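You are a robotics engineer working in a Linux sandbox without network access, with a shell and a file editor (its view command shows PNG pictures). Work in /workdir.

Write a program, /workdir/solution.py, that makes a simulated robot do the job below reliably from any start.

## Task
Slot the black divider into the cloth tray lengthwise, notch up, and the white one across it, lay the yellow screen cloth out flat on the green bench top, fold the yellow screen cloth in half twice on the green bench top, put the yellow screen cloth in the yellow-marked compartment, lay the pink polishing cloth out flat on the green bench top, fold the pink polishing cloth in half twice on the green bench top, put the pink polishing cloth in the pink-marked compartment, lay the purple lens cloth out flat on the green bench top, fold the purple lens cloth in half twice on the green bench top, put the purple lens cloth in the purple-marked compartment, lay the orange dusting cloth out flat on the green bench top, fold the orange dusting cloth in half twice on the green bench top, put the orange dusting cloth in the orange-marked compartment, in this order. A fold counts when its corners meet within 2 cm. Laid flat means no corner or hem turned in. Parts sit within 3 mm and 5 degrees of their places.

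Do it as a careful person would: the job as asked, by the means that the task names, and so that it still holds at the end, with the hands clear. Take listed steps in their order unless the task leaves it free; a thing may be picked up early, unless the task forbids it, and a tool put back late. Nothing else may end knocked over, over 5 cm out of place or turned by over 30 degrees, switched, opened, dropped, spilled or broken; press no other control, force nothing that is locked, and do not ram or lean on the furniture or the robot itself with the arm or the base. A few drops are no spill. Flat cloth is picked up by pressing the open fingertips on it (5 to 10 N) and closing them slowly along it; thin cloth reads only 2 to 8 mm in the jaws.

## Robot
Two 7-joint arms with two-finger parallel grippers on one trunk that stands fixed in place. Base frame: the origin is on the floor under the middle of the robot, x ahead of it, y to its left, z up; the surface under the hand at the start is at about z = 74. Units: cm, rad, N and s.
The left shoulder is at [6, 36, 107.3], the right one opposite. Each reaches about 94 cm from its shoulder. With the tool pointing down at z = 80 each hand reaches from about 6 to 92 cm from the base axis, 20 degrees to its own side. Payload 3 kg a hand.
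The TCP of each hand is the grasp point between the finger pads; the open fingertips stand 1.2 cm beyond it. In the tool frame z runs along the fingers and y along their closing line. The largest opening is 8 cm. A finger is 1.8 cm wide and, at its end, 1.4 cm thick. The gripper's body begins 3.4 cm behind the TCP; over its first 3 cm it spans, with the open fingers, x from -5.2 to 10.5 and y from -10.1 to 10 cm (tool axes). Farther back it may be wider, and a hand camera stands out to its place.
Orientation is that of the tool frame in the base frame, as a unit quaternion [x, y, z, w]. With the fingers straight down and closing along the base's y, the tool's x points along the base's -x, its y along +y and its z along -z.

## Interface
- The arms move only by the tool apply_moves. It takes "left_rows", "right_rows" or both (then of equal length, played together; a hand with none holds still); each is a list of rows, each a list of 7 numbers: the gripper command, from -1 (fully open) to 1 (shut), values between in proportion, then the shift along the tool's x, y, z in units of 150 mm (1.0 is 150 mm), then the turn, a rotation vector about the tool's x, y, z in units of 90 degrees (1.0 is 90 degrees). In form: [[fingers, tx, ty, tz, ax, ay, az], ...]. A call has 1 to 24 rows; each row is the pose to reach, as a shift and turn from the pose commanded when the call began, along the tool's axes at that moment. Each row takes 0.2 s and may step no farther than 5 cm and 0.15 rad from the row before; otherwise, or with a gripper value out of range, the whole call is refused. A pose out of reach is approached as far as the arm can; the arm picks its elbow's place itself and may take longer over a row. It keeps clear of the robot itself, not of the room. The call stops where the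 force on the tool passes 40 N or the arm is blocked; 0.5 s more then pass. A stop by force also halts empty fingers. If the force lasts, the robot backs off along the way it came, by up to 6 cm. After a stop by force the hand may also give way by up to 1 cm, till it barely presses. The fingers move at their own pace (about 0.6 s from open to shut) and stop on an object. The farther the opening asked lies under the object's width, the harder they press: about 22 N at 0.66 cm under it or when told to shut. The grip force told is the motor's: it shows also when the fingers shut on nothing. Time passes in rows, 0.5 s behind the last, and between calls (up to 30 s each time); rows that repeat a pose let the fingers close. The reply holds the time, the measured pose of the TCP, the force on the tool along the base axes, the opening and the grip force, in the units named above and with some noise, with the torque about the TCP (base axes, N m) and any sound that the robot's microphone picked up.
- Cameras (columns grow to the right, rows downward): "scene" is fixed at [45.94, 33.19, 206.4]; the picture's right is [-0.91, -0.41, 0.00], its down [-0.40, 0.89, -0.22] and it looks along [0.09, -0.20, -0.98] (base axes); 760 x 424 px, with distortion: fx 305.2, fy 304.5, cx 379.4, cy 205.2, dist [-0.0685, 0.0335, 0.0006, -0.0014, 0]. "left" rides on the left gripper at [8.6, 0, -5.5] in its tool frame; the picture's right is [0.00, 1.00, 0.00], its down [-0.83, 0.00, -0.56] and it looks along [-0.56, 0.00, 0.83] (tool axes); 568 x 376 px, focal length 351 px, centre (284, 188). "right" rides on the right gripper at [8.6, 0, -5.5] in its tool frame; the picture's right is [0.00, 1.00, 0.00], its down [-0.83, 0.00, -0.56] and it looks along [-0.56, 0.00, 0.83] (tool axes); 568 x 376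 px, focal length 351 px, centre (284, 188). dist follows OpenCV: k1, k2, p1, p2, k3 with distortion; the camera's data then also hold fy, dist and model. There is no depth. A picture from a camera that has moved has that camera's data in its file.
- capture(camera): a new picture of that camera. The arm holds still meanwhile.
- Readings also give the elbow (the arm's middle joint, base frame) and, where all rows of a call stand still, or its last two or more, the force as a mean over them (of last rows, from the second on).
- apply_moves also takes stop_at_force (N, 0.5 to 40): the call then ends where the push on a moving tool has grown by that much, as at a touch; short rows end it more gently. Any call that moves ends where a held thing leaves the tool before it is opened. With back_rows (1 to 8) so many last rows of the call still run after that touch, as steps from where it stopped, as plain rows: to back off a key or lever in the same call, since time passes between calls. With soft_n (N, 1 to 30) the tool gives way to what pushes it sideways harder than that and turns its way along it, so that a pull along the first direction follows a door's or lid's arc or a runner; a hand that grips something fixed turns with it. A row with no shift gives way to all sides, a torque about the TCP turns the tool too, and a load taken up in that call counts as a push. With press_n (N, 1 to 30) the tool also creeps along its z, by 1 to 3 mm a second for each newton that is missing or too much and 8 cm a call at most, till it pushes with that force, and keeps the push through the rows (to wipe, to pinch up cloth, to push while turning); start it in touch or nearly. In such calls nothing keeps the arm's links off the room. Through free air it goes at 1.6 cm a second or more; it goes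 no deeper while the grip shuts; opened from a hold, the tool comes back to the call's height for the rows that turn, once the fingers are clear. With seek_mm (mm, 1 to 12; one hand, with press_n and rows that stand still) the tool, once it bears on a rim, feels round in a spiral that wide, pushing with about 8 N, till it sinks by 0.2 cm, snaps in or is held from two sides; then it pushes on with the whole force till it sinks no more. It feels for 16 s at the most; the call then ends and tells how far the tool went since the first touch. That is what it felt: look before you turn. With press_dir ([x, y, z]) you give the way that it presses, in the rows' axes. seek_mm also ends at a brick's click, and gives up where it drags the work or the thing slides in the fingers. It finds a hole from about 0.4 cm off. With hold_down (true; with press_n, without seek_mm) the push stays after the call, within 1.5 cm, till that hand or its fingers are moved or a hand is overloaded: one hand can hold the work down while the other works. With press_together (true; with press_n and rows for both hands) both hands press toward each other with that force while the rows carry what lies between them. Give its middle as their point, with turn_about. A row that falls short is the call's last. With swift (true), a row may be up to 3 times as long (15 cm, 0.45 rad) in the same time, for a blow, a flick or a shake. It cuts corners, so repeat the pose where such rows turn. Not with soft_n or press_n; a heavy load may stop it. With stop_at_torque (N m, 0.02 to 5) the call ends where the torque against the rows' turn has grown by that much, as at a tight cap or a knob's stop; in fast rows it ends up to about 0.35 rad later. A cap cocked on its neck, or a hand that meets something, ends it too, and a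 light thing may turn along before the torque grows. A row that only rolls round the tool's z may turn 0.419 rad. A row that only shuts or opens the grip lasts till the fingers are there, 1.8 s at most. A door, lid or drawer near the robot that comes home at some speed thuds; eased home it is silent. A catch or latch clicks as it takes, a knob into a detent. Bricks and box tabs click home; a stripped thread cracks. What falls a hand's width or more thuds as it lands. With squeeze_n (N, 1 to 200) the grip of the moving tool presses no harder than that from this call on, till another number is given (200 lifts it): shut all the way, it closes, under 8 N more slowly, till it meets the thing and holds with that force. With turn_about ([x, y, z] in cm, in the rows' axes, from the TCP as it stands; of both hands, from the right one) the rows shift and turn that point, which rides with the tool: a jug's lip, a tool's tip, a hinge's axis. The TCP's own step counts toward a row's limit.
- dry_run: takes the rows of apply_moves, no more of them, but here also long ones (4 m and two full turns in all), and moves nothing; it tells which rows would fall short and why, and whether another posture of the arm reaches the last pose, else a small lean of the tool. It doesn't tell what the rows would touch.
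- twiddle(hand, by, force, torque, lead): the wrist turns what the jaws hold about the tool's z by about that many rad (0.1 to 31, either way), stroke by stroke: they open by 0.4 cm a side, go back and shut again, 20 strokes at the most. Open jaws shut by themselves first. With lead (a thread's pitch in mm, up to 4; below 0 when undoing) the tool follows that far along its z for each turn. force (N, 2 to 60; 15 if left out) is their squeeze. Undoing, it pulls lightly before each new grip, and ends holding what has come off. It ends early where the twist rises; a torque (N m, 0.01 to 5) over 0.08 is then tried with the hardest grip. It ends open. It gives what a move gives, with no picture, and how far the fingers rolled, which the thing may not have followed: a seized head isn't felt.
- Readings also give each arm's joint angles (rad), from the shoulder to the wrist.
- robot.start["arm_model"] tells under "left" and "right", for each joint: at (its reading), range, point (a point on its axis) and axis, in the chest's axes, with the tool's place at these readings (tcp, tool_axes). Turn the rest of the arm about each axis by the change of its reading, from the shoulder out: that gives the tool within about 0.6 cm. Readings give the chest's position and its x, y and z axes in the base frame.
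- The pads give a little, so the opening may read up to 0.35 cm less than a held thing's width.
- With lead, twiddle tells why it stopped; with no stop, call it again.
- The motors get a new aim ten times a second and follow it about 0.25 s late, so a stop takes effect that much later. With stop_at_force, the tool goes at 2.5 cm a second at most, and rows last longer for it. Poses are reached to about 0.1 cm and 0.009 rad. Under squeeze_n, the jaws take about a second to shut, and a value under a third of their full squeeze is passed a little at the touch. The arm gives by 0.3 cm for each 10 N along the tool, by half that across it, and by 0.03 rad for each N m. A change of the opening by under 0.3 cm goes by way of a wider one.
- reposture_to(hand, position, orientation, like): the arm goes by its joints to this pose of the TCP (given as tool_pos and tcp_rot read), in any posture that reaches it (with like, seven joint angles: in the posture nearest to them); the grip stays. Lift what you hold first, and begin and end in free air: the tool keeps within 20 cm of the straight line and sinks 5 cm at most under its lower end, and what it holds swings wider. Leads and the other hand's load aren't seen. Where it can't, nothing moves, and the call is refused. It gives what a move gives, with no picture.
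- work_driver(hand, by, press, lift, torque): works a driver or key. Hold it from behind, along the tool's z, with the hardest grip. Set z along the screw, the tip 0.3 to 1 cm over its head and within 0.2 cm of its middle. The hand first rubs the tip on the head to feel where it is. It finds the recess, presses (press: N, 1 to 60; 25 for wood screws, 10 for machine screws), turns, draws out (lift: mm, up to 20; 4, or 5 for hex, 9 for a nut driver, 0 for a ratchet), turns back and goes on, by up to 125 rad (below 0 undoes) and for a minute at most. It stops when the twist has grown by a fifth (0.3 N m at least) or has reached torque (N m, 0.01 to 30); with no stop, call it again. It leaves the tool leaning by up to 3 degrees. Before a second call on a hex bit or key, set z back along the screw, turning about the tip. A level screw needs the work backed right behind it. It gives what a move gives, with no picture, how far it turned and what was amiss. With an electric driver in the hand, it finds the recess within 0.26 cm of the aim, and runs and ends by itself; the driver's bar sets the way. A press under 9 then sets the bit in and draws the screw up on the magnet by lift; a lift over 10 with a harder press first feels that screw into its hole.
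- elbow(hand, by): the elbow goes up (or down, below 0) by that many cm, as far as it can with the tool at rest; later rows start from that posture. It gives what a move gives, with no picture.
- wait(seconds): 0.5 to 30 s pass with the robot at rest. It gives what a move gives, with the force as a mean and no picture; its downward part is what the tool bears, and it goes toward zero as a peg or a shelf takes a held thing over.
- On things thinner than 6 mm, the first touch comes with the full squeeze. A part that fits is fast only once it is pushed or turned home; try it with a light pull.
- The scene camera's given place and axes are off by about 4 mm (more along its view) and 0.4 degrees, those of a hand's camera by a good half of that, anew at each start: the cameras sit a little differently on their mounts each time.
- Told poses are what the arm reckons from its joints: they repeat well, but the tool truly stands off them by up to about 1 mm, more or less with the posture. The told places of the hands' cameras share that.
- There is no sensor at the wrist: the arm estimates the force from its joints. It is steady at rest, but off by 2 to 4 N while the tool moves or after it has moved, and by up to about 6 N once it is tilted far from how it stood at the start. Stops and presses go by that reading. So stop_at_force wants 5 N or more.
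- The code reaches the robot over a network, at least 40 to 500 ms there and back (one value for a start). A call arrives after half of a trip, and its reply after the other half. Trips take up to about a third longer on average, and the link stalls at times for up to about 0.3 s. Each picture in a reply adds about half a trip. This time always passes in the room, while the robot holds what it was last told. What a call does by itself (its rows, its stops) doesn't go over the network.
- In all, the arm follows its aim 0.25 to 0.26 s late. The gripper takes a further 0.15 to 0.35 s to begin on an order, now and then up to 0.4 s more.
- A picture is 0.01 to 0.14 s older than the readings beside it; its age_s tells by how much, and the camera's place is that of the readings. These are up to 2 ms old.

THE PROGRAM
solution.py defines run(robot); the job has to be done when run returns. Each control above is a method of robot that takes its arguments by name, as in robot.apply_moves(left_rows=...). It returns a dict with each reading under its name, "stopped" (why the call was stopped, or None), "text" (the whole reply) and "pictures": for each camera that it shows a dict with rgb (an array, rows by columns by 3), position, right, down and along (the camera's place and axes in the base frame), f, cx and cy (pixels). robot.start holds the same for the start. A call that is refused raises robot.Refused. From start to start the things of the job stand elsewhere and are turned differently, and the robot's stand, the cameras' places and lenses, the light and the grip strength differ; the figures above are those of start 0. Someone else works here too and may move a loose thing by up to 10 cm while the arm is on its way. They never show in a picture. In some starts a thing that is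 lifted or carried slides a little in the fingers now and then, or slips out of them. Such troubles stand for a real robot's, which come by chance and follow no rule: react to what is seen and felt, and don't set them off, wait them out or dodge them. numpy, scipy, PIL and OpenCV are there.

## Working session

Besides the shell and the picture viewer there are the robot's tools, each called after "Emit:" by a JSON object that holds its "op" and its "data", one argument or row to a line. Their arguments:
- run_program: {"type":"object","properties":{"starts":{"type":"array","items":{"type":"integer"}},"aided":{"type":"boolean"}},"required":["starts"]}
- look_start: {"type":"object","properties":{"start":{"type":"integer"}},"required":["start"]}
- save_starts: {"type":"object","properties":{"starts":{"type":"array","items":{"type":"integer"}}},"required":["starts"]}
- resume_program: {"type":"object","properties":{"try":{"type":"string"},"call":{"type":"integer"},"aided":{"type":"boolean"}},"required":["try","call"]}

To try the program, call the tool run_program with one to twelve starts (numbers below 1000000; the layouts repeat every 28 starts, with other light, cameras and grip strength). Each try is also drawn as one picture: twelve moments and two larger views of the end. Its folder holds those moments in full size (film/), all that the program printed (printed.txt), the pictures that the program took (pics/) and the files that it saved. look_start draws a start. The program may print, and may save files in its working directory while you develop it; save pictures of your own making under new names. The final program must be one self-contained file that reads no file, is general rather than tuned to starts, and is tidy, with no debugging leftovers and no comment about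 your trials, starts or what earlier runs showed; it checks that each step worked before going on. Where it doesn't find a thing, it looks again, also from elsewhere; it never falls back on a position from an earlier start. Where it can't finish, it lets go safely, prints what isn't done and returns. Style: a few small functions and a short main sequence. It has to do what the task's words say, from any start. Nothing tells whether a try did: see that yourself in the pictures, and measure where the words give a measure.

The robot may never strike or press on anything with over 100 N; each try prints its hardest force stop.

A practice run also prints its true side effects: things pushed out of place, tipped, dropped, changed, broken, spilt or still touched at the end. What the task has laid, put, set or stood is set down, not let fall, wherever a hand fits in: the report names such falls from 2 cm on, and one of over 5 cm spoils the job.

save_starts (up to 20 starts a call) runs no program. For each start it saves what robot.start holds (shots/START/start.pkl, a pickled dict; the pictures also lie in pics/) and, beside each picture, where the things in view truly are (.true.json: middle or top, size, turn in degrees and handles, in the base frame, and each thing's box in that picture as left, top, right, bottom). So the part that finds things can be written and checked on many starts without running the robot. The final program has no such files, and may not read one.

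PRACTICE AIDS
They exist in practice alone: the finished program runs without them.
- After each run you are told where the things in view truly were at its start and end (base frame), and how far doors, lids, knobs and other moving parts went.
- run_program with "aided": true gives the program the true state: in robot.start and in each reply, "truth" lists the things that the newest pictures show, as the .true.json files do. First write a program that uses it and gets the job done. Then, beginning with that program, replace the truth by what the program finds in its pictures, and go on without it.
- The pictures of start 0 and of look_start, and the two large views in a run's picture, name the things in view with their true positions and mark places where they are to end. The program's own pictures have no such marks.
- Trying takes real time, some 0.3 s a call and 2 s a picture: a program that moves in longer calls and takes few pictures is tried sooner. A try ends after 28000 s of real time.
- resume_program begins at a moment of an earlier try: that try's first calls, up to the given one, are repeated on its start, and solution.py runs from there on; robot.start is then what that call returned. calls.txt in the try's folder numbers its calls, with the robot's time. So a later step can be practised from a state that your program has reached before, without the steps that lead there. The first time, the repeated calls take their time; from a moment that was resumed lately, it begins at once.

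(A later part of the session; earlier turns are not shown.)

```bash
cd /workdir; wc -l src/*; cat src/4_cloth.py
```

```text
  229 src/1_core.py
  179 src/2_vision.py
  212 src/3_tray.py
  673 src/4_cloth.py
   48 src/5_main.py
   82 src/9_dbg.py
 1423 total
# ----------------------------------------------------------- handling cloth

CLOTH_SIDE = 25.0
FOLDED_SIDE = 12.8
CLOTH_THICKNESS = 0.15
FINGER_THICKNESS = 1.4
SOFT_GRIP = 0.03
LEFTWARD = np.array([0.0, 1.0])
STRIP_ANGLE = -18


def facing(hand):
    """The yaw at which a hand faces the other one."""
    return -90 * SIDE[hand]


def pair(left, right, lean=3, gap=None, splay=0):
    """Waypoints at which two hands touch the bench; they face each other, but for a splay to the rear."""
    yaw = wrap(heading(right - left) + 135) - 135
    return {"left": pose(left, TOUCH_Z, yaw - splay, lean, 0, gap),
            "right": pose(right, TOUCH_Z, yaw + 180 + splay, lean, 0, gap)}


def abreast(middle, span, ahead=0, **stance):
    """Waypoints of two hands side by side, with their line square to a direction."""
    return pair(middle + span / 2 * towards(ahead + 90), middle - span / 2 * towards(ahead + 90), **stance)


def carry(rig, spots, onward, steps, **options):
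    """Move hands in steps from their spots, each step as run, rise and, if need be, opening and outward roll."""
    def waypoint(hand, run, rise, gap=None, roll=0):
        return pose(spots[hand][:2] + run * onward, spots[hand][2] + rise, *spots[hand][3:5],
                    spots[hand][5] - SIDE[hand] * roll, gap)

    rig.move({hand: [waypoint(hand, *step) for step in steps] for hand in spots}, **options)


def pinch(rig, spots, height=0.6, press=0.17):
    """Feel down from a height till the open fingertips touch, press a little deeper and close them slowly.

    If a hand is rolled, its higher finger stays on the cloth while the other one scrapes along the bench.
    """
    def closing(spot, gap):
        roll = np.clip(np.radians(spot[5]) * (spot[6] + FINGER_THICKNESS) / (gap + FINGER_THICKNESS), -0.12, 0.12)
        slide = np.sign(roll) * (spot[6] - gap) / 2 - 1.2 * roll
        return pose(spot[:2] + slide * towards(spot[3] + 90), spot[2] + height - abs(roll) * gap / 2, *spot[3:5], np.degrees(roll), gap)

    above = {hand: closing(spot, spot[6]) for hand, spot in spots.items()}
    rig.move({hand: [spot + [*(-back * towards(spot[3])), rise, 0, 0, 0, 0] for back, rise in ((4, 12), (0, 4), (0, 1), (0, 0))]
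              for hand, spot in above.items()})
    sunk = {hand: spot[2] - rig.feel_down(hand) + press for hand, spot in above.items()}
    touch = [float(rig.place(h)[2]) for h in spots]  #dbg
    for ease in (0, 0.07, 0.14, 0.22):
        opening = max(rig.width(hand) for hand in spots)
        gaps = np.linspace(opening, SOFT_GRIP, int(opening / 0.37) + 2)
        with suppress(Mishap):
            rig.move({hand: [np.append(closing(spot, late)[:6] - [0, 0, sunk[hand] - ease, 0, 0, 0], gap)
                             for late, gap in zip([opening, *gaps], [*gaps, SOFT_GRIP])] for hand, spot in spots.items()}, hold=3)
            break
    log("   pinch", rig.state["t"], ease, touch, [(rig.state[h + "_force"][2], rig.width(h)) for h in spots])  #dbg


def pinch_up(rig, spots, **options):
    """Pinch at some spots, again with any hand that stays empty."""
    for press in (0.1, 0.17, 0.23):
        empty = {hand: spot for hand, spot in spots.items() if not rig.holds(hand)}
        if empty:
            pinch(rig, empty, press=press, **options)


def corner_spot(hand, tip, inward, layers, bite, lean=0):
    """The waypoint with one finger on a corner of some layers and the other on the bench beyond its tip."""
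    yaw = facing(hand) + wrap(heading(inward) + 90 - facing(hand), 180)
    roll = np.degrees(layers * CLOTH_THICKNESS / (bite + 1 + FINGER_THICKNESS)) * towards(yaw + 90) @ inward
    return pose(tip + (bite - 1) / 2 * inward, TOUCH_Z + layers * CLOTH_THICKNESS, yaw, lean, roll, bite + 1)


def scooping(hand, edge, inward, run, z, roll, gap):
    """The waypoint that has the tip of a hand's outer pad some way in from a cloth's edge, at height z."""
    yaw = wrap(heading(inward) + 90 + 58 * SIDE[hand], 180) - 58 * SIDE[hand]
    offset, lift = turned([gap / 2, TOUCH_Z - BENCH_Z], roll)
    return pose(edge + (run + offset) * inward, z + lift, yaw, 0, roll * towards(yaw + 90) @ inward, gap)


def scoop(rig, edges, inward, steps):
    """Pin a cloth with one finger, turn up its edge like a page with the other and close them on it.

    Each step gives the outer pad's run and its rise over the height first felt, the roll and the opening.
    """
    def way(hand, *steps):
        return [scooping(hand, edges[hand], inward, run, floor[hand] + rise, *rest) for run, rise, *rest in steps]

    floor, (start, _, *stance) = dict.fromkeys(edges, BENCH_Z), steps[0]
    rig.move({hand: way(hand, *((start, rise, *stance) for rise in (8, 3, 1.2, 0.7))) for hand in edges})
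    for hand in edges:
        floor[hand] += rig.feel_down(hand) - way(hand, (0, 0.05, *stance))[0][2]
    rig.move({hand: way(hand, *steps) for hand in edges}, pace=0.18, hold=2)
    log("   scoop", rig.state["t"], {h: (round(float(floor[h]), 2), rig.width(h)) for h in edges})  #dbg


def take_corners(rig, tips, inward, layers=1):
    """Scoop up corners of a far hem, each with the hand of its side; tells whether all are held."""
    roll, drag = TUNE("roll", 1.75) * layers, TUNE("drag", 1.1) * (layers - 1)  # the drag brings the hems of two layers level
    steps = [(-1.1, -0.1, roll, 3.6), (-0.3, -0.1, roll, 2.8)]
    steps += [(drag + run, *rest) for run, *rest in (
        (-0.3, -0.1, roll, 2.8), (0.4, -0.1, 1.25 * roll, 2.1), (0.85, 0.2 + layers * CLOTH_THICKNESS, -8, 1.7),
        (1.3, 0.8, -2, 1.7), (2.3, 0.8, 0, 1.2), (3.5, 1.2, 0, SOFT_GRIP))]
    for deeper in (0, 0.6):
        hems = {hand: tip + TUNE("inset", 0.9) * turned(inward, 90 * SIDE[hand]) + deeper * inward
                for hand, tip in tips.items() if not rig.holds(hand)}
        if hems:
            scoop(rig, hems, inward, steps)
    grips(rig, tips)  #dbg
    return all(rig.holds(hand) for hand in tips)


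def iron(rig, edges, length=5):
    """Pin a cloth with one finger and wipe some length of it flat with the other, out to an edge.

    Each hand is given a point of the edge and the direction inward from there.
    """
    def way(hand, *steps):
        return [scooping(hand, *edges[hand], run, floor[hand] + rise, -np.degrees(slant / (gap + FINGER_THICKNESS)), gap)
                for run, rise, slant, gap in steps]

    floor, wide = dict.fromkeys(edges, BENCH_Z), length - 1.2
    rig.move({hand: way(hand, (length - 5, 12, 0, 0.3), *((length, rise, 0, 0.3) for rise in (5, 1.8, 1.2))) for hand in edges})
    for hand in edges:
        floor[hand] += rig.feel_down(hand) - TOUCH_Z - 0.08
    with suppress(Mishap):
        rig.move({hand: way(hand, (length, 0, 0, 0.3), (length - 0.7, 0.1, 0.1, 1), (1.3, 0.1, 0.1, wide), (1.1, 0, 0, wide))
                  for hand in edges}, pace=0.2, hold=1)
    log("   iron", rig.state["t"], {h: (round(float(floor[h]), 2), rig.state[h + "_force"]) for h in edges}, rig.state["stopped"])  #dbg
    rig.move({hand: way(hand, (1.1, 1, 0, wide), (1.1, 4, 0, wide), (length - 8, 12, 0, wide)) for hand in edges})


def pat(rig, hand, places, yaw, layers):
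    """Press the shut fingertips on some layers of cloth at each place in turn."""
    for xy in places:
        rig.move({hand: [pose(xy, TOUCH_Z + 5, yaw, 0, 0, 0.2), pose(z=TOUCH_Z + 1.6)]})
        with suppress(Mishap):
            rig.move({hand: [pose(z=TOUCH_Z + layers * CLOTH_THICKNESS - 0.25)]}, pace=0.3, hold=1)
        log("   pat", rig.state[hand + "_force"])  #dbg
        rig.move({hand: [pose(z=TOUCH_Z + 1.6), pose(z=TOUCH_Z + 5)]})


def check_grip(rig, *hands):
    grips(rig, hands)  #dbg
    if not all(rig.holds(hand) for hand in hands):
        raise Mishap("the cloth is not in the fingers")


def depth_in(outline, xy):
    """How far a point lies inside an outline; negative outside."""
    return cv2.pointPolygonTest(outline, (float(xy[0]), float(xy[1])), True)


def find_cloth(rig, site, colour):
    """Outline of a cloth, wherever on the bench it lies."""
    for hand, near in (("left", (11, 66)), ("left", (19, 60)), ("left", (0, 40)), ("right", (0, 5)), ("right", (25, 15))):
        if hand == "left":
            rig.move({hand: [view_pose(np.append(site.tray + near, BENCH_Z), 54, -10, -25)], "right": [rig.rest["right"]]})
            rig.raise_elbows()
        if colour in site.note_cloths(rig.look(hand) if hand == "left" else look_at(rig, hand, site.tray + near)):
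            return site.cloths[colour]
    raise Mishap(f"the {colour} cloth was not found")


def pick_up(rig, site, colour):
    """Lift a cloth, however it lies, by a spot clear of other things; returns the hand that holds it."""
    outline, others = site.cloths[colour], [site.cloths[other] for other in site.cloths if other != colour]

    def drawback(hand, xy):
        crowding = sum(max(0, 6 + depth_in(other, xy)) for other in others) + 3 * max(0, 7 - site.room_at(xy))
        strain = max(0, abs(reach(hand, xy) - 54) - 22) + 2 * (hand == "right")
        return norm(xy - site.work) + 5 * (2 * max(0, 3.5 - depth_in(outline, xy)) + crowding + strain)

    grid = middle_of(outline) + np.mgrid[-14:14:0.7, -14:14:0.7].reshape(2, -1).T
    hand, spot = min(((hand, xy) for xy in grid if depth_in(outline, xy) > 0 for hand in SIDE),
                     key=lambda choice: drawback(*choice))
    pinch_up(rig, {hand: pose(spot, TOUCH_Z, 0, 0, 0, 5.5)}, height=1.6)
    rig.move({hand: [pose(z=BENCH_Z + 10), pose(spot + 4 * unit(site.work - spot), BENCH_Z + 33)]}, pace=3.5)
    check_grip(rig, hand)
    return hand


def put_down(rig, hand, place):
    """Lower a hanging cloth into a heap on the bench."""
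    rig.move({hand: [pose(place), pose(z=BENCH_Z + 5)]}, pace=4)
    rig.move({hand: [pose(gap=8), pose(), pose(), pose(z=BENCH_Z + 14), pose(place - [8, 0], BENCH_Z + 28)]})


# ------------------------------------------------- opening a cloth in the air

HANG_AXIS = np.array([50.0, 0.0])
HANG_Z = BENCH_Z + 51
VIEW_DISTANCE = 34
VIEW_TURNS = (-68, -23, 22, 67)


def approach_yaw(hand):
    return -102 * SIDE[hand]


def hanging_mask(picture, colour):
    """The hanging cloth, without things of its colour on the bench behind it."""
    mask = tint_mask(picture, colour, against_grey=True)
    pixels = np.argwhere(mask)
    mask[tuple(pixels[unit(rays(picture, pixels[:, ::-1]))[:, 2] < -0.11].T)] = 0
    blobs = sorted(contours(mask), key=cv2.contourArea)
    if not blobs or cv2.contourArea(blobs[-1]) < 1500:
        raise Mishap("no cloth hangs from the hand")
    return cv2.drawContours(np.zeros_like(mask), blobs[-1:], 0, 1, -1)


def beside(picture, mask, points):
    """How far points show outside a mask: once with height counting much, once hardly."""
    pixels = project(picture, points).T[::-1]
    return np.array([map_coordinates(distance_transform_edt(mask == 0, sampling=(weight, 1)), pixels, order=0, cval=999)
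                     for weight in (4, 0.15)]) * VIEW_DISTANCE / picture["f"]


def hanging_shape(rig, holder, colour):
    """Turn the cloth before the other hand's camera and carve its lower part out of space.

    Returns points measured from the grip, and the margin that the cloth's sway added to them.
    """
    viewer, grip = OTHER[holder], np.append(HANG_AXIS, HANG_Z)

    def misses(points, turn, level):
        view = view_pose(grip + [0, 0, level + 8], VIEW_DISTANCE, approach_yaw(viewer), 70)
        rig.move({holder: [pose(HANG_AXIS, HANG_Z, facing(holder) + turn, 0, 0)], viewer: [view]}, smooth=True, hold=1)
        picture = rig.look(viewer)
        keep_view(rig, holder, picture, turn)  #dbg
        return beside(picture, hanging_mask(picture, colour), grip + turned(points, turn))

    plane = turned(np.mgrid[0:1, -15:15:0.3, -37:-3:0.3].reshape(3, -1).T, approach_yaw(viewer) - VIEW_TURNS[0])
    low = np.min(plane[:, 2] + 3 * misses(plane, VIEW_TURNS[0], -31)[0])
    space = np.mgrid[-13:13:0.3, -13:13:0.3, low - 7:low + 11:0.3].reshape(3, -1).T
    strict, loose = np.sort([misses(space, turn, low) for turn in VIEW_TURNS], axis=0).swapaxes(0, 1)
    miss = np.maximum(strict[-2], loose[-1])  # a tip seen edge-on may be missing from one view
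    margin = miss[np.argmin(space[:, 2] + 3 * miss)] + 0.3
    if margin > 3:
        raise Mishap("the hanging cloth cannot be made out")
    return space[miss < margin], margin


def corner_hold(shape):
    """The lowest corner of a hanging shape and the side from which it is easiest to reach."""
    tip = shape[shape[:, 2].argmin()]
    tip = shape[(norm(shape - tip) < 1.8) & (shape[:, 2] < tip[2] + 1.3)].mean(axis=0)
    spot = np.append(tip[:2], shape[:, 2].min() + 1.4)
    around = (shape - spot)[shape[:, 2] < spot[2] + 6, :2]
    return spot, {side: np.max(around @ towards(side)) for side in range(0, 360, 10)}


def hem_holds(shape, margin):
    """The two places where the hems rise from the lowest corner, each with the side it faces."""
    level = shape[:, 2].min() + 5
    cut = shape[np.abs(shape[:, 2] - level) < 0.2, :2]
    across = np.linalg.svd(cut - cut.mean(axis=0), full_matrices=False)[2][0]
    holds = []
    for out in (across, -across):
        extent = cut @ out
        end = cut[extent > extent.max() - 2].mean(axis=0)
        holds.append((np.append(end + (extent.max() - margin - 1.2 - end @ out) * out, level), heading(out)))
    return holds


def turn_for(holder, side):
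    """How far the holder must turn to show a side of the cloth to the other hand."""
    return wrap(approach_yaw(OTHER[holder]) + 180 - side)


def take_hanging(rig, holder, spot, side):
    """Close the free hand, held level, on a spot of the hanging cloth."""
    taker, turn = OTHER[holder], turn_for(holder, side)
    xy, z = HANG_AXIS + turned(spot[:2], turn), HANG_Z + spot[2]
    yaw = approach_yaw(taker)
    back = pose(xy - 10 * towards(yaw), z - 1, yaw, 85, 0, 6)
    rig.move({holder: [pose(yaw=facing(holder) + turn)], taker: [back]}, smooth=True, hold=6)
    aim_error(rig, taker, np.append(xy, z), turn)  #dbg
    for deeper in (0, 2):
        rig.move({taker: [pose(xy - 4 * towards(yaw), gap=6), pose(xy + deeper * towards(yaw), z + deeper / 2),
                          pose(), pose(gap=3), pose(gap=0)]}, pace=2, hold=3)
        grips(rig, [taker])  #dbg
        if rig.holds(taker):
            return True
    rig.move({taker: [pose(gap=8), back]})
    return False


def level_hands(rig, holder, span, z, pitch):
    """Swing the two grips side by side."""
    taker = OTHER[holder]
    start = {hand: rig.measured(hand) for hand in SIDE}
    middle, apart = (rig.place(holder) + rig.place(taker)) / 2, rig.place(holder) - rig.place(taker)
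    ways = {holder: [], taker: []}
    for share in (0.25, 0.5, 0.75, 1):
        half = unit(unit(apart) * (1 - share) + [0, SIDE[holder] * share, 0]) * (norm(apart) * (1 - share) + span * share) / 2
< truncated lines 309-410 >
...on) - 90]) - along
            awkward = max(0, abs(wrap(along - 95)) - 40) + 20 * max(0, reach("left", left) - 78, reach("right", right) - 78)
            awkward += 40 * (min(site.room_at(left + 2.4 * towards(along - 135)), site.room_at(right + 2.4 * towards(along - 45))) < 3.3)
            found.append((abs(norm(left - right) - CLOTH_SIDE + 0.5) + np.abs(wrap(bends)).sum() / 12 + awkward / 4, left, right))
    flaw, left, right = min(found, key=lambda hem: hem[0], default=(np.inf,) * 3)
    log("  hem flaw", np.round(flaw, 1), left, right)  #dbg
    return (left, right) if flaw < 11 else None


def lay_by_hem(rig, site, left, right):
    """Lift a cloth by both corners of its far hem, pull that hem taut and draw the cloth out flat."""
    middle, ahead = (left + right) / 2, heading(right - left) + 90
    inward = -towards(ahead)
    if not take_corners(rig, {"left": left, "right": right}, inward):
        spots = abreast(middle, norm(right - left) - 2, ahead)
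        return carry(rig, spots, inward, [(3, 2), (1, 0.8), (0, 0.8, 3), (0, 0.8), (0, 0.8), (0, 5)], pace=1.2)
    span = norm(rig.place("left") - rig.place("right"))
    carry(rig, abreast(middle, span, ahead), inward, [(7, 7), (9, CLOTH_SIDE + 3)], pace=3)
    carry(rig, abreast(middle, CLOTH_SIDE + 1, ahead), inward, [(9, CLOTH_SIDE + 3)], pace=0.1, stop_at_force=5)
    log("   taut", span, norm(rig.place("left") - rig.place("right")), rig.state["left_force"], rig.state["right_force"], (rig.state["stopped"] or "")[:60])  #dbg
    lay_down(rig, site.work - [CLOTH_SIDE / 2, 0], norm(rig.place("left") - rig.place("right")) - TUNE("ease", 0.9), 0)


def smooth_out(rig, site, colour, outline):
    """Wipe out the corners of a spread cloth, two opposite ones at a time; returns its new outline."""
    box = see_rectangle(outline)
    for left, right in ((0, 2), (3, 1)):
        iron(rig, {"left": corner_of(box, left), "right": corner_of(box, right)})
    return survey(rig, site, colour, site.work)


def lay_flat(rig, site, colour):
    """Spread a cloth out in the work area; returns its outline."""
    outline, hem_lifts = find_cloth(rig, site, colour), 0
    for _ in range(TUNE("lays", 12)):
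        hem = far_hem(site, outline)
        hem_lifts = hem_lifts + 1 if hem and cv2.contourArea(outline) > 0.36 * CLOTH_SIDE ** 2 and hem_lifts < 4 else 0
        if hem_lifts:
            lay_by_hem(rig, site, *hem)
        else:
            open_in_air(rig, site, colour)
        outline = survey(rig, site, colour, site.work)
        if cv2.contourArea(outline) > 0.9 * CLOTH_SIDE ** 2:
            outline = smooth_out(rig, site, colour, outline)
            if misshape(outline, CLOTH_SIDE, CLOTH_SIDE) < 0.8:
                return outline
    raise Mishap("the cloth does not lie flat")


def fold_first(rig, site, colour, outline):
    """Lift the flat cloth by its middle line and draw it down doubled; returns its new outline.

    Its near corners come to overhang the bench, so that a finger can later get under them.
    """
    box = see_rectangle(outline)
    log("   skew", norm(box[0] - box[2]) - norm(box[1] - box[3]))  #dbg
    left, right = (box[0] + box[3]) / 2, (box[1] + box[2]) / 2
    spots = pair(left + 6.5 * unit(right - left), right + 1.75 * unit(left - right), gap=TUNE("g1", 4.8))
    along, onward = towards(STRIP_ANGLE), towards(STRIP_ANGLE + 90)
    pinch_up(rig, spots)
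    carry(rig, spots, onward, [(0, 3)], pace=1.5)
    check_grip(rig, *SIDE)
    carry(rig, spots, onward, [(0, 14)], pace=2)
    tips = np.array([site.edge - TUNE("over", 1.9), max(site.work[1] - 7, 7)])
    grip = tips + 12.1 * onward + 6.5 * along
    ends = pair(grip, grip + norm(spots["left"][:2] - spots["right"][:2]) * along)
    ends["right"][4] = 16
    swing_round(rig, ends, onward, -17, 14)
    corners(rig, "doubled")  #dbg
    carry(rig, ends, onward, [(-17, 11), (-15, 9.2), (-10, 7.5)], pace=2)
    ends["left"][4] = -8  # keeps the wrist off the shoulder
    carry(rig, ends, onward, [(-5.5, 4.5), (-2, 2.2), (0, 1)], pace=2)
    wipe = [(2.5, 1.3), (3.3, 1), (4, 0.5), (4.1, 0.35), (4.1, 0.35), (4.1, 1.3), (4.1, 2.3)]
    carry(rig, ends, onward, [(0, 1, 1)], hold=1)
    carry(rig, ends, onward, [(gap / 2 - 0.5, 1, gap) for gap in (2, 3, 4, 4)] + wipe, pace=1.2)
    carry(rig, ends, along, [(6, 9)])
    NOW["tag"] = "f1"  #dbg
    rig.move({"left": [pose(grip + [14, 12], BENCH_Z + 20)], "right": [pose(grip + [22, -14], BENCH_Z + 16, 90)]})
    outline = look_down(rig, colour, tips + 12 * along + 6 * onward)
    if misshape(outline, CLOTH_SIDE / 2, CLOTH_SIDE) > TUNE("f1", 1.1):
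        raise Mishap("the first fold is uneven")
    return outline


def corner_of(box, index):
    """A corner of a box and the direction that halves its angle."""
    return box[index], unit(unit(box[index - 1] - box[index]) + unit(box[index - 3] - box[index]))


def corner_near(rig, hand, colour, box, index):
    """Where a hand's camera now sees a near corner, which may have slid along its side or risen."""
    picture, (tip, inward) = rig.look(hand), corner_of(box, index)
    cloth, eye = see_spread(picture, colour), picture["position"][:2]
    cloth = cloth[norm(cloth - tip) < 5]
    if not len(cloth):
        raise Mishap("the cloth has slid away")
    sight, across = cloth[np.argmin(cloth @ inward)] - eye, box[0] - box[1]
    return eye + sight * min(1, (tip - eye) @ across / (sight @ across))


def left_beyond(rig, colour, inward):
    """How far cloth still shows beyond the right hand's fingers after they have scooped up a corner."""
    cloth = see_spread(rig.look("right"), colour) - rig.place("right")[:2]
    log("   beyond", np.min(cloth[norm(cloth) < 6] @ inward, initial=0))  #dbg
    return -np.min(cloth[norm(cloth) < 6] @ inward, initial=0)


def let_go(rig, hands, onward):
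    """Open hands on corners that stand up between their fingers, keeping the rear fingers still, and lift them."""
    def way(hand):
        line = rig.axes(hand)[:, 1] * np.sign(rig.axes(hand)[:2, 1] @ onward)
        for gap, rise in ((1.7, 0), (2.5, 0), (3.3, 0), (4, 0), (4, 0), (4, 1), (4, 2.6)):
            place = rig.place(hand) + (gap - 0.9) / 2 * line
            yield pose(place, place[2] + rise, gap=gap)

    rig.move({hand: [pose(gap=0.9)] for hand in hands}, hold=1)
    rig.move({hand: list(way(hand)) for hand in hands})


def take_far_end(rig, colour, outline, box):
    """Take both far corners of a doubled cloth in the right hand and the crease's far end in the left."""
    along, across = unit(box[2] + box[3] - box[0] - box[1]), unit(box[3] - box[2])
    near = outline[norm(outline - box[2]) < 3 - depth_in(outline, box[2])] - box[2]
    tip = box[2] + np.max(near @ along) * along + np.min(near @ across) * across
    for shallower in (0.1, -0.1, -0.4):
        rel(rig, "strip", tip, along)  #dbg
        if take_corners(rig, {"right": tip + shallower * along}, -along, 2) and left_beyond(rig, colour, -along) < 1.6:
            break
        rel(rig, "missed", tip, along); shot(rig, "right", "miss")  #dbg
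        rig.move({"right": [pose(tip - 1.8 * along + 0.9 * across, TOUCH_Z + 1.1)]}, pace=1)
        let_go(rig, ["right"], along)
        iron(rig, {"right": (tip + across, -along)}, 7)
    check_grip(rig, "right")
    rel(rig, "scooped", tip, along); shot(rig, "right", "scoop")  #dbg
    rig.move({"right": [pose(box[2] - 1.7 * along + 0.8 * across, TOUCH_Z + 1.6, heading(across), 24, 0)]}, pace=1)
    rel(rig, "back", tip, along)  #dbg
    for deeper in (0, 0.6, 1.1):
        if not rig.holds("left"):
            tip = box[3] - across - deeper * (along + across / 2)
            pinch(rig, {"left": corner_spot("left", tip, turned(-along, 10), 1.6, 2.6, lean=5)}, 0.7, 0.15)
    rel(rig, "pinched", tip, along)  #dbg
    check_grip(rig, *SIDE)


def turn_over(rig, colour, box):
    """Lay the far end of a doubled cloth, which the hands hold, onto its near end."""
    def arc(corner, *steps):
        end = [box[0], corner] + turned(np.array(TUNE("land", [[2.1, -0.6], [1.7, 1]])), heading(along))
        spots = [pair(*(start + share * (end - start)), lean=22) for share, _ in steps]
        for both, (share, _) in zip(spots, steps):
            both["left"][[2, 5]] += [0.5 * share, -18 * share]  # keeps the wrist off the shoulder
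        rig.move({hand: [both[hand] + [0, 0, rise, 0, 0, 0, 0] for both, (_, rise) in zip(spots, steps)] for hand in SIDE}, pace=2)

    along, start = unit(box[2] + box[3] - box[0] - box[1]), np.array([rig.place(hand)[:2] for hand in SIDE])
    arc(box[1], *TUNE("arc", [(0.08, 2), (0.22, 5), (0.37, 7.5), (0.55, 7.5), (0.72, 5.5)]))
    corner = corner_near(rig, "right", colour, box, 1)
    log("   end moved", turned(corner - box[1], -heading(along)).round(1).tolist()); shot(rig, "right", "aim")  #dbg
    arc(corner, (0.84, 3), (0.93, 1.4), (1, 0.9))
    grips(rig, SIDE); rel(rig, "land", box[1], along); NOW["ref"] = box[1], along; shot(rig, "right", "land")  #dbg
    ends = [rig.place(hand)[:2] for hand in SIDE]
    let_go(rig, SIDE, -along)
    rel(rig, "opened", *NOW["ref"]); shot(rig, "right", "open")  #dbg
    rig.move({hand: [pose(rig.place(hand)[:2] + 14 * along, TOUCH_Z + 12)] for hand in SIDE})
    rig.move({"left": [rig.rest["left"]]})
    for grip in ends[::-1]:
        iron(rig, {"right": (grip - 2 * along, along)}, 4)
        rel(rig, "ironed", *NOW["ref"])  #dbg


def look_down(rig, colour, place, z=BENCH_Z + 0.3):
    """Outline of a folded cloth, seen by the right hand from close above a place."""
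    rig.move({"right": [view_pose(np.append(place, z), 36, 0, -30), pose(gap=8)], "left": [rig.rest["left"]]})
    rig.raise_elbows()
    picture = rig.look("right")
    outline = see_cloth(picture, colour, z)
    keep_survey(rig, picture, outline, place)  #dbg
    if outline is None:
        raise Mishap(f"the {colour} cloth is not where it was put")
    return outline


def fold_second(rig, colour, outline):
    """Fold the doubled cloth end onto end and press the crease; returns its new outline."""
    NOW["tag"] = "f1"  #dbg
    box = see_rectangle(outline, STRIP_ANGLE)
    order(rig, box); log("   tip at", box[1])  #dbg
    take_far_end(rig, colour, outline, box)
    turn_over(rig, colour, box)
    NOW["tag"] = "f2"  #dbg
    box = see_rectangle(look_down(rig, colour, (box[0] + box[1] + 2 * box.mean(axis=0)) / 4), STRIP_ANGLE)
    along = unit(box[2] + box[3] - box[0] - box[1])
    pat(rig, "right", [box[2] + share * (box[3] - box[2]) - along for share in (0.75, 0.2)], heading(along) + 90, 4)
    outline = look_down(rig, colour, box.mean(axis=0))
    rel(rig, "folded", *NOW.pop("ref"))  #dbg
    if misshape(outline, FOLDED_SIDE, FOLDED_SIDE) > TUNE("f2", 1.5):
        raise Mishap("the second fold is uneven")
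    return outline


def take_tips(rig, colour, brink, overhang, inward):
    """Brush up the corners of a folded cloth that overhang the bench's brink, and lift the cloth by them."""
    def go(*steps, **options):
        """Each step gives run and rise of the outer fingertip, roll, opening and how far the pad has turned to face the corners."""
        rig.move({"right": [scooping("right", brink + run * inward, towards(share * heading(inward)), 0, BENCH_Z + rise, roll, gap)
                            for run, rise, roll, gap, share in steps]}, **options)

    out = -min(overhang, 3.4) - 0.5
    go((out, 8, 7, 7.9, 0), (out, 2, 20, 7.9, 0), (out, -1.2, 20, 7.9, 0))
    go((out + 0.5, -1.95, 20, 7.9, 0), (min(out + 1.5, -1), -1.95, 20, 7.9, 0), (-0.4, 0.15, 20, 7.9, 0), pace=0.18)
    shot(rig, "right", "tips"); rel(rig, "brushed", brink, inward)  #dbg
    go(*TUNE("close", [(0.3, 0.55, 17, 5, 0.3), (0.6, 1.1, 14, 2.5, 1), (0.7, 1.2, 10, SOFT_GRIP, 1)]), pace=0.18, hold=2)
    shot(rig, "right", "tips"); allc(rig, "tips")  #dbg
    if left_beyond(rig, colour, inward) > 2.4:
        raise Mishap("a corner of the cloth was left behind")
    rig.move({"right": [pose(brink + run * inward, TOUCH_Z + rise, roll=0) for run, rise in ((1.4, 3.5), (3, 9), (10, 19), (13, 23))]},
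             pace=1.5)
    shot(rig, "right", "tips"); allc(rig, "up")  #dbg
    check_grip(rig, "right")


def drape(rig, place, onward):
    """Draw a cloth that hangs by its corners down into a compartment, let go and wipe the corners flat."""
    def go(*steps, **options):
        rig.move({"right": [pose(place + run * onward, TOUCH_Z + 0.4 + rise, heading(onward) - 90, 0, -lean, gap)
                            for run, rise, lean, gap in steps]}, **options)

    go((2, 23, 15, None), smooth=True)
    rig.raise_elbows()
    go((-12, 22, 42, None), smooth=True, hold=3)
    go((-12, 17, 42, None), (-9, 14.5, 36, None), (-5, 11.5, 26, None), (0, 7, 16, None), (3, 3, 8, None), (4.2, 1.1, 0, None), pace=2)
    shot(rig, "right", "drape"); rel(rig, "drape", place, onward)  #dbg
    go((4.2, 1.1, 0, 1), (4.7, 1.1, 0, 2), *[(4.9, 1.1, 0, 2.4)] * 2, (6.7, 1.1, 0, 2.4), (6.7, 4.5, 0, 2.4), pace=1.2)
    shot(rig, "right", "drape"); rel(rig, "let go", place, onward)  #dbg
    go((2, 4, 0, 0.2), *[(2, 1, 0, 0.2)] * 2, (7, 1, 0, 0.2), *[(7, 0.5, 0, 0.2)] * 3, (7, 5, 0, 0.2), pace=1.2)


def stow(rig, site, colour, outline):
    """Take the folded cloth to its compartment."""
    site.marks = find_marks(rig, "right", site.marks)
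    place, onward = site.marks[TUNE("to", colour)], towards(wrap(tray_pose(site.marks)[1], 90) + 45)
    box = see_rectangle(look_down(rig, colour, middle_of(outline)), STRIP_ANGLE)
    rel(rig, "pushed", *corner_of(box, 1))  #dbg
    tip, inward = corner_of(box, 1)
    overhang = (site.edge - tip[0]) / inward[0]
    log("   overhang", overhang)  #dbg
    take_tips(rig, colour, tip + overhang * inward, overhang, inward)
    drape(rig, place, onward)
    NOW["tag"] = "in"  #dbg
    outline = look_down(rig, colour, place, TRAY_FLOOR_Z + 0.4)
    rel(rig, "stowed", place, onward)  #dbg
    if norm(middle_of(outline) - place) > 2.5 or misshape(outline, FOLDED_SIDE, FOLDED_SIDE) > 1.5:
        raise Mishap("the cloth does not lie folded in its compartment")


def withdraw(rig, hand):
    """Open a hand and take it up, away from the other one and to its rest."""
    place = rig.place(hand)
    room = max(0, 18 - abs(place - rig.place(OTHER[hand]))[1])
    rig.move({hand: [pose(gap=max(rig.width(hand), 2.5)), pose(), pose(), pose(z=max(place[2], BENCH_Z + 6)),
                     pose(place[:2] + room * SIDE[hand] * LEFTWARD, max(place[2], BENCH_Z + 18)), rig.rest[hand]]})


def set_down(rig, site):
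    """Lower whatever the hands hold onto the work area and take them to their rests."""
    for hand in sorted(SIDE, key=lambda hand: rig.holds(hand) * rig.place(hand)[2]):
        with suppress(Mishap):
            if rig.holds(hand) and not rig.holds(OTHER[hand]) and rig.place(hand)[2] > BENCH_Z + 5:
                rig.move({hand: [pose(z=BENCH_Z + 35, pitch=0, roll=0)]})
                put_down(rig, hand, site.work + 6 * LEFTWARD)
            withdraw(rig, hand)
```

```bash
cd /workdir; cat src/5_main.py; cat dev/m5.py; cat dev/build.sh; cat src/9_dbg.py
```

```text
# ------------------------------------------------------------------ the job

def clear_work_area(rig, site):
    """The orange cloth comes last but lies in the way: heap it at the back of the bench."""
    for shade in DIVIDERS:
        site.stands[shade] = find_divider(rig, "right", shade, site.stand)
    find_cloth(rig, site, "orange")
    put_down(rig, pick_up(rig, site, "orange"), site.tray + [35, 65])


def do_cloth(rig, site, colour):
    NOW.update(col=colour, tag="lay")  #dbg
    outline = lay_flat(rig, site, colour)
    outline = fold_first(rig, site, colour, outline)
    outline = fold_second(rig, colour, outline)
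    stow(rig, site, colour, outline)


def persist(step, rig, site, *what, tries=6):
    """Do a step, starting it afresh after each mishap."""
    for tries_left in reversed(range(TUNE("tries", tries))):
        try:
            return step(rig, site, *what)
        except Mishap as mishap:
            log("MISHAP", rig.state["t"], what, mishap)  #dbg
            set_down(rig, site)
            if not tries_left:
                raise


def run(robot):
    rig = Rig(robot)
    steps = [(fit_divider, shade, "divider") for shade in DIVIDERS] + [(do_cloth, colour, "cloth") for colour in COLOURS]
    steps = steps[TUNE("first", 0):TUNE("steps", 6)]  #dbg
    try:
        site = Site(find_marks(rig, "right"))
        rig.rest["left"][1] += site.work[1]
        for hand in ("right", "left"):
            calibrate(rig, hand, site.tray)
        log("MOUNT", {h: m.round(3).tolist() for h, m in rig.mount.items()})  #dbg
        persist(clear_work_area, rig, site)
        while steps:
            persist(steps[0][0], rig, site, steps[0][1])
            log("DONE", steps[0][1], rig.state["t"])  #dbg
            steps.pop(0)
        rig.move({hand: [rig.rest[hand]] for hand in SIDE})
    except Mishap as mishap:
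        print(f"Stopped because {mishap}. Not done:", ", ".join(f"the {name} {kind}" for _, name, kind in steps))
NOW['tune'].update(first=2, steps=6, tries=2, f1=1.3, f2=2, lays=8)
LIMIT = 620
_lay = lay_flat
def lay_flat(rig, site, colour):
    if rig.state['t'] > LIMIT - 250: raise Exception('time')
    return _lay(rig, site, colour)
_sv = survey
def survey(rig, *a):
    if rig.state['t'] > LIMIT - 120: raise Exception('time')
    return _sv(rig, *a)
#!/bin/bash
cd /workdir; cat src/[1-8]*.py src/9_dbg.py $1 > solution.py; python3 -m py_compile solution.py && wc -l solution.py
import pickle, traceback
np.set_printoptions(precision=2, suppress=True, linewidth=220, legacy='1.25')
NOW = dict(col='orange', shade='black', tag='', tune={}); REC = []; VIEWS = []
def log(*a):
    with open('log.txt', 'a') as f: print(*[round(float(x), 2) if isinstance(x, (float, np.floating)) else x for x in a], file=f)
def TUNE(k, v): return NOW['tune'].get(k, v)
def truth(rig, key, field='centre'):
    for t in rig.state.get('truth', []):
        if t['name'].startswith(key) and field in t: return t
def tc(rig): return truth(rig, NOW['col'], 'own_corners')
def trace(rig, tracks, options):
    s = rig.state
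    miss = {h: float(norm(rig.place(h) - t[-1, :3])) for h, t in tracks.items()}
    with open('trace.txt', 'a') as f:
        print(s['t'], *[f"{h[0]} {rig.measured(h)} F{np.array(s[h+'_force'])} q{np.array(s[h+'_joint angles'])}" for h in tracks], options, s['stopped'] or '', file=f)
    if not options and not s['stopped'] and (max(miss.values()) > 0.6): log('   !!', s['t'], *[round(m, 1) for m in miss.values()], [l[:5] + l[l.find(':'):][:110] for l in s['text'].split('\n') if 'short' in l])
    for l in s['text'].split('\n'):
        if 'sound' in l.lower() or 'heard' in l.lower(): log('   SOUND', s['t'], l[:100])
def thing(rig, hand, tag):
    t = truth(rig, NOW['shade']); y = truth(rig, 'cloth tray')
    log('   ', tag, rig.state['t'], rig.place(hand), 'F', np.array(rig.state[hand + '_force']), t and (t['centre'], t.get('yaw'), t.get('tilt')), y and y['centre'][:2])
def divider_error(rig, hand, shade, middle, angle):
    NOW['shade'] = shade; t = truth(rig, shade)
    log('divider', shade, hand, middle, angle, t and turned(middle - t['centre'][:2], -t['yaw']))
def grips(rig, hands):
    t = tc(rig); out = []
    for h in hands:
        d = (np.array(t['own_corners']) - rig.place(h)) @ rig.axes(h) if t else np.zeros((1, 3))
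        out += [rig.width(h), rig.state[h + '_grasp_force'], d[np.argmin(norm(d))].round(1)]
    log('   grips', *out)
def corners(rig, tag):
    t = tc(rig)
    if t: log('   corners', tag, t['own_corners'])
def aim_error(rig, hand, p, turn):
    t = tc(rig)
    if t:
        c = np.array(t['own_corners']); log('   aim turn', round(turn), 'corner', ((c - p) @ rig.axes(hand))[np.argmin(norm(c - p))].round(1), 'drops', np.sort(HANG_Z - c[:, 2]))
def small(p): return dict(p, rgb=cv2.imencode('.png', p['rgb'])[1])
def keep_view(rig, holder, picture, turn):
    t = tc(rig)
    with open('views.pkl', 'ab') as f: pickle.dump(dict(pic=small(picture), turn=turn, holder=holder, col=NOW['col'], t=rig.state['t'], corners=t and t['own_corners']), f)
def spread_of(t):
    c = np.array(t['own_corners']); return np.sort(norm(c[:, None] - c)[np.triu_indices(4, 1)]).round(1)
def keep_survey(rig, picture, outline, work):
    t = tc(rig)
    with open('rec.pkl', 'ab') as f: pickle.dump(dict(pic=small(picture), truth=t, col=NOW['col'], tag=NOW['tag'], W=work, t=rig.state['t']), f)
    log(' survey', NOW['col'], NOW['tag'], 't', rig.state['t'], 'area', outline is not None and round(cv2.contourArea(outline)), t and (t['lies_open'], t['top_z']), t and spread_of(t))


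N = [0]
def shot(rig, hand, name):
    p = rig.look(hand); N[0] += 1; im = p['rgb'][::-1, ::-1, ::-1][:280, 24:544] if not TUNE('zoom', 0) else cv2.resize(p['rgb'][::-1, ::-1, ::-1][:150, 144:424], (520, 280))
    cv2.imwrite(f'x_{N[0]:02d}{hand[0]}{name}.png', cv2.resize(np.clip(im * (110 / im.mean()), 0, 255).astype(np.uint8), None, fx=.55, fy=.55, interpolation=cv2.INTER_AREA))
_run = run
def run(robot):
    try: _run(robot)
    except Exception: log(traceback.format_exc())

def rel(rig, tag, origin, along):
    t = tc(rig)
    if t: log('   rel', tag, turned(np.array(t['own_corners'])[NOW.get('order', [0, 1, 2, 3])] - [*origin, 74], -heading(along)).round(1).tolist(), spread_of(t)[-1])
def keep_close(rig, picture, near, inward):
    with open('close.pkl', 'ab') as f: pickle.dump(dict(pic=small(picture), truth=tc(rig), col=NOW['col'], order=NOW.get('order'), near=near, inward=inward, t=rig.state['t']), f)

def side_shot(rig, hand, target, yaw, pitch, dist):
    rig.move({hand: [view_pose(target, dist, yaw, pitch)]}); shot(rig, hand, 'side')

def film(rig, target=None, yaw=0, pitch=0, dist=48, hand='left'):
    if not TUNE('film', 0): return
    if target is not None: rig.move({hand: [view_pose(target, dist, yaw, pitch)]})
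    N[0] += 1; im = rig.look(hand)['rgb'][::-1, ::-1, ::-1][110:266, 179:389]
    cv2.imwrite(f'x_{N[0]:02d}film.png', cv2.resize(np.clip(im * (110 / im.mean()), 0, 255).astype(np.uint8), None, fx=4/3, fy=4/3))

def order(rig, box):
    t = tc(rig)
    if t:
        c = np.array(t['own_corners']); k = np.argsort(norm(c[:, :2] - box[2]))
        NOW['order'] = sorted(k[:2], key=lambda i: c[i, 2]) + sorted(k[2:], key=lambda i: -c[i, 2])

def allc(rig, tag):
    t = tc(rig)
    if t: log('   ', tag, rig.width('right'), ((np.array(t['own_corners'])[NOW.get('order', [0, 1, 2, 3])] - rig.place('right')) @ rig.axes('right')).round(1).tolist())
```

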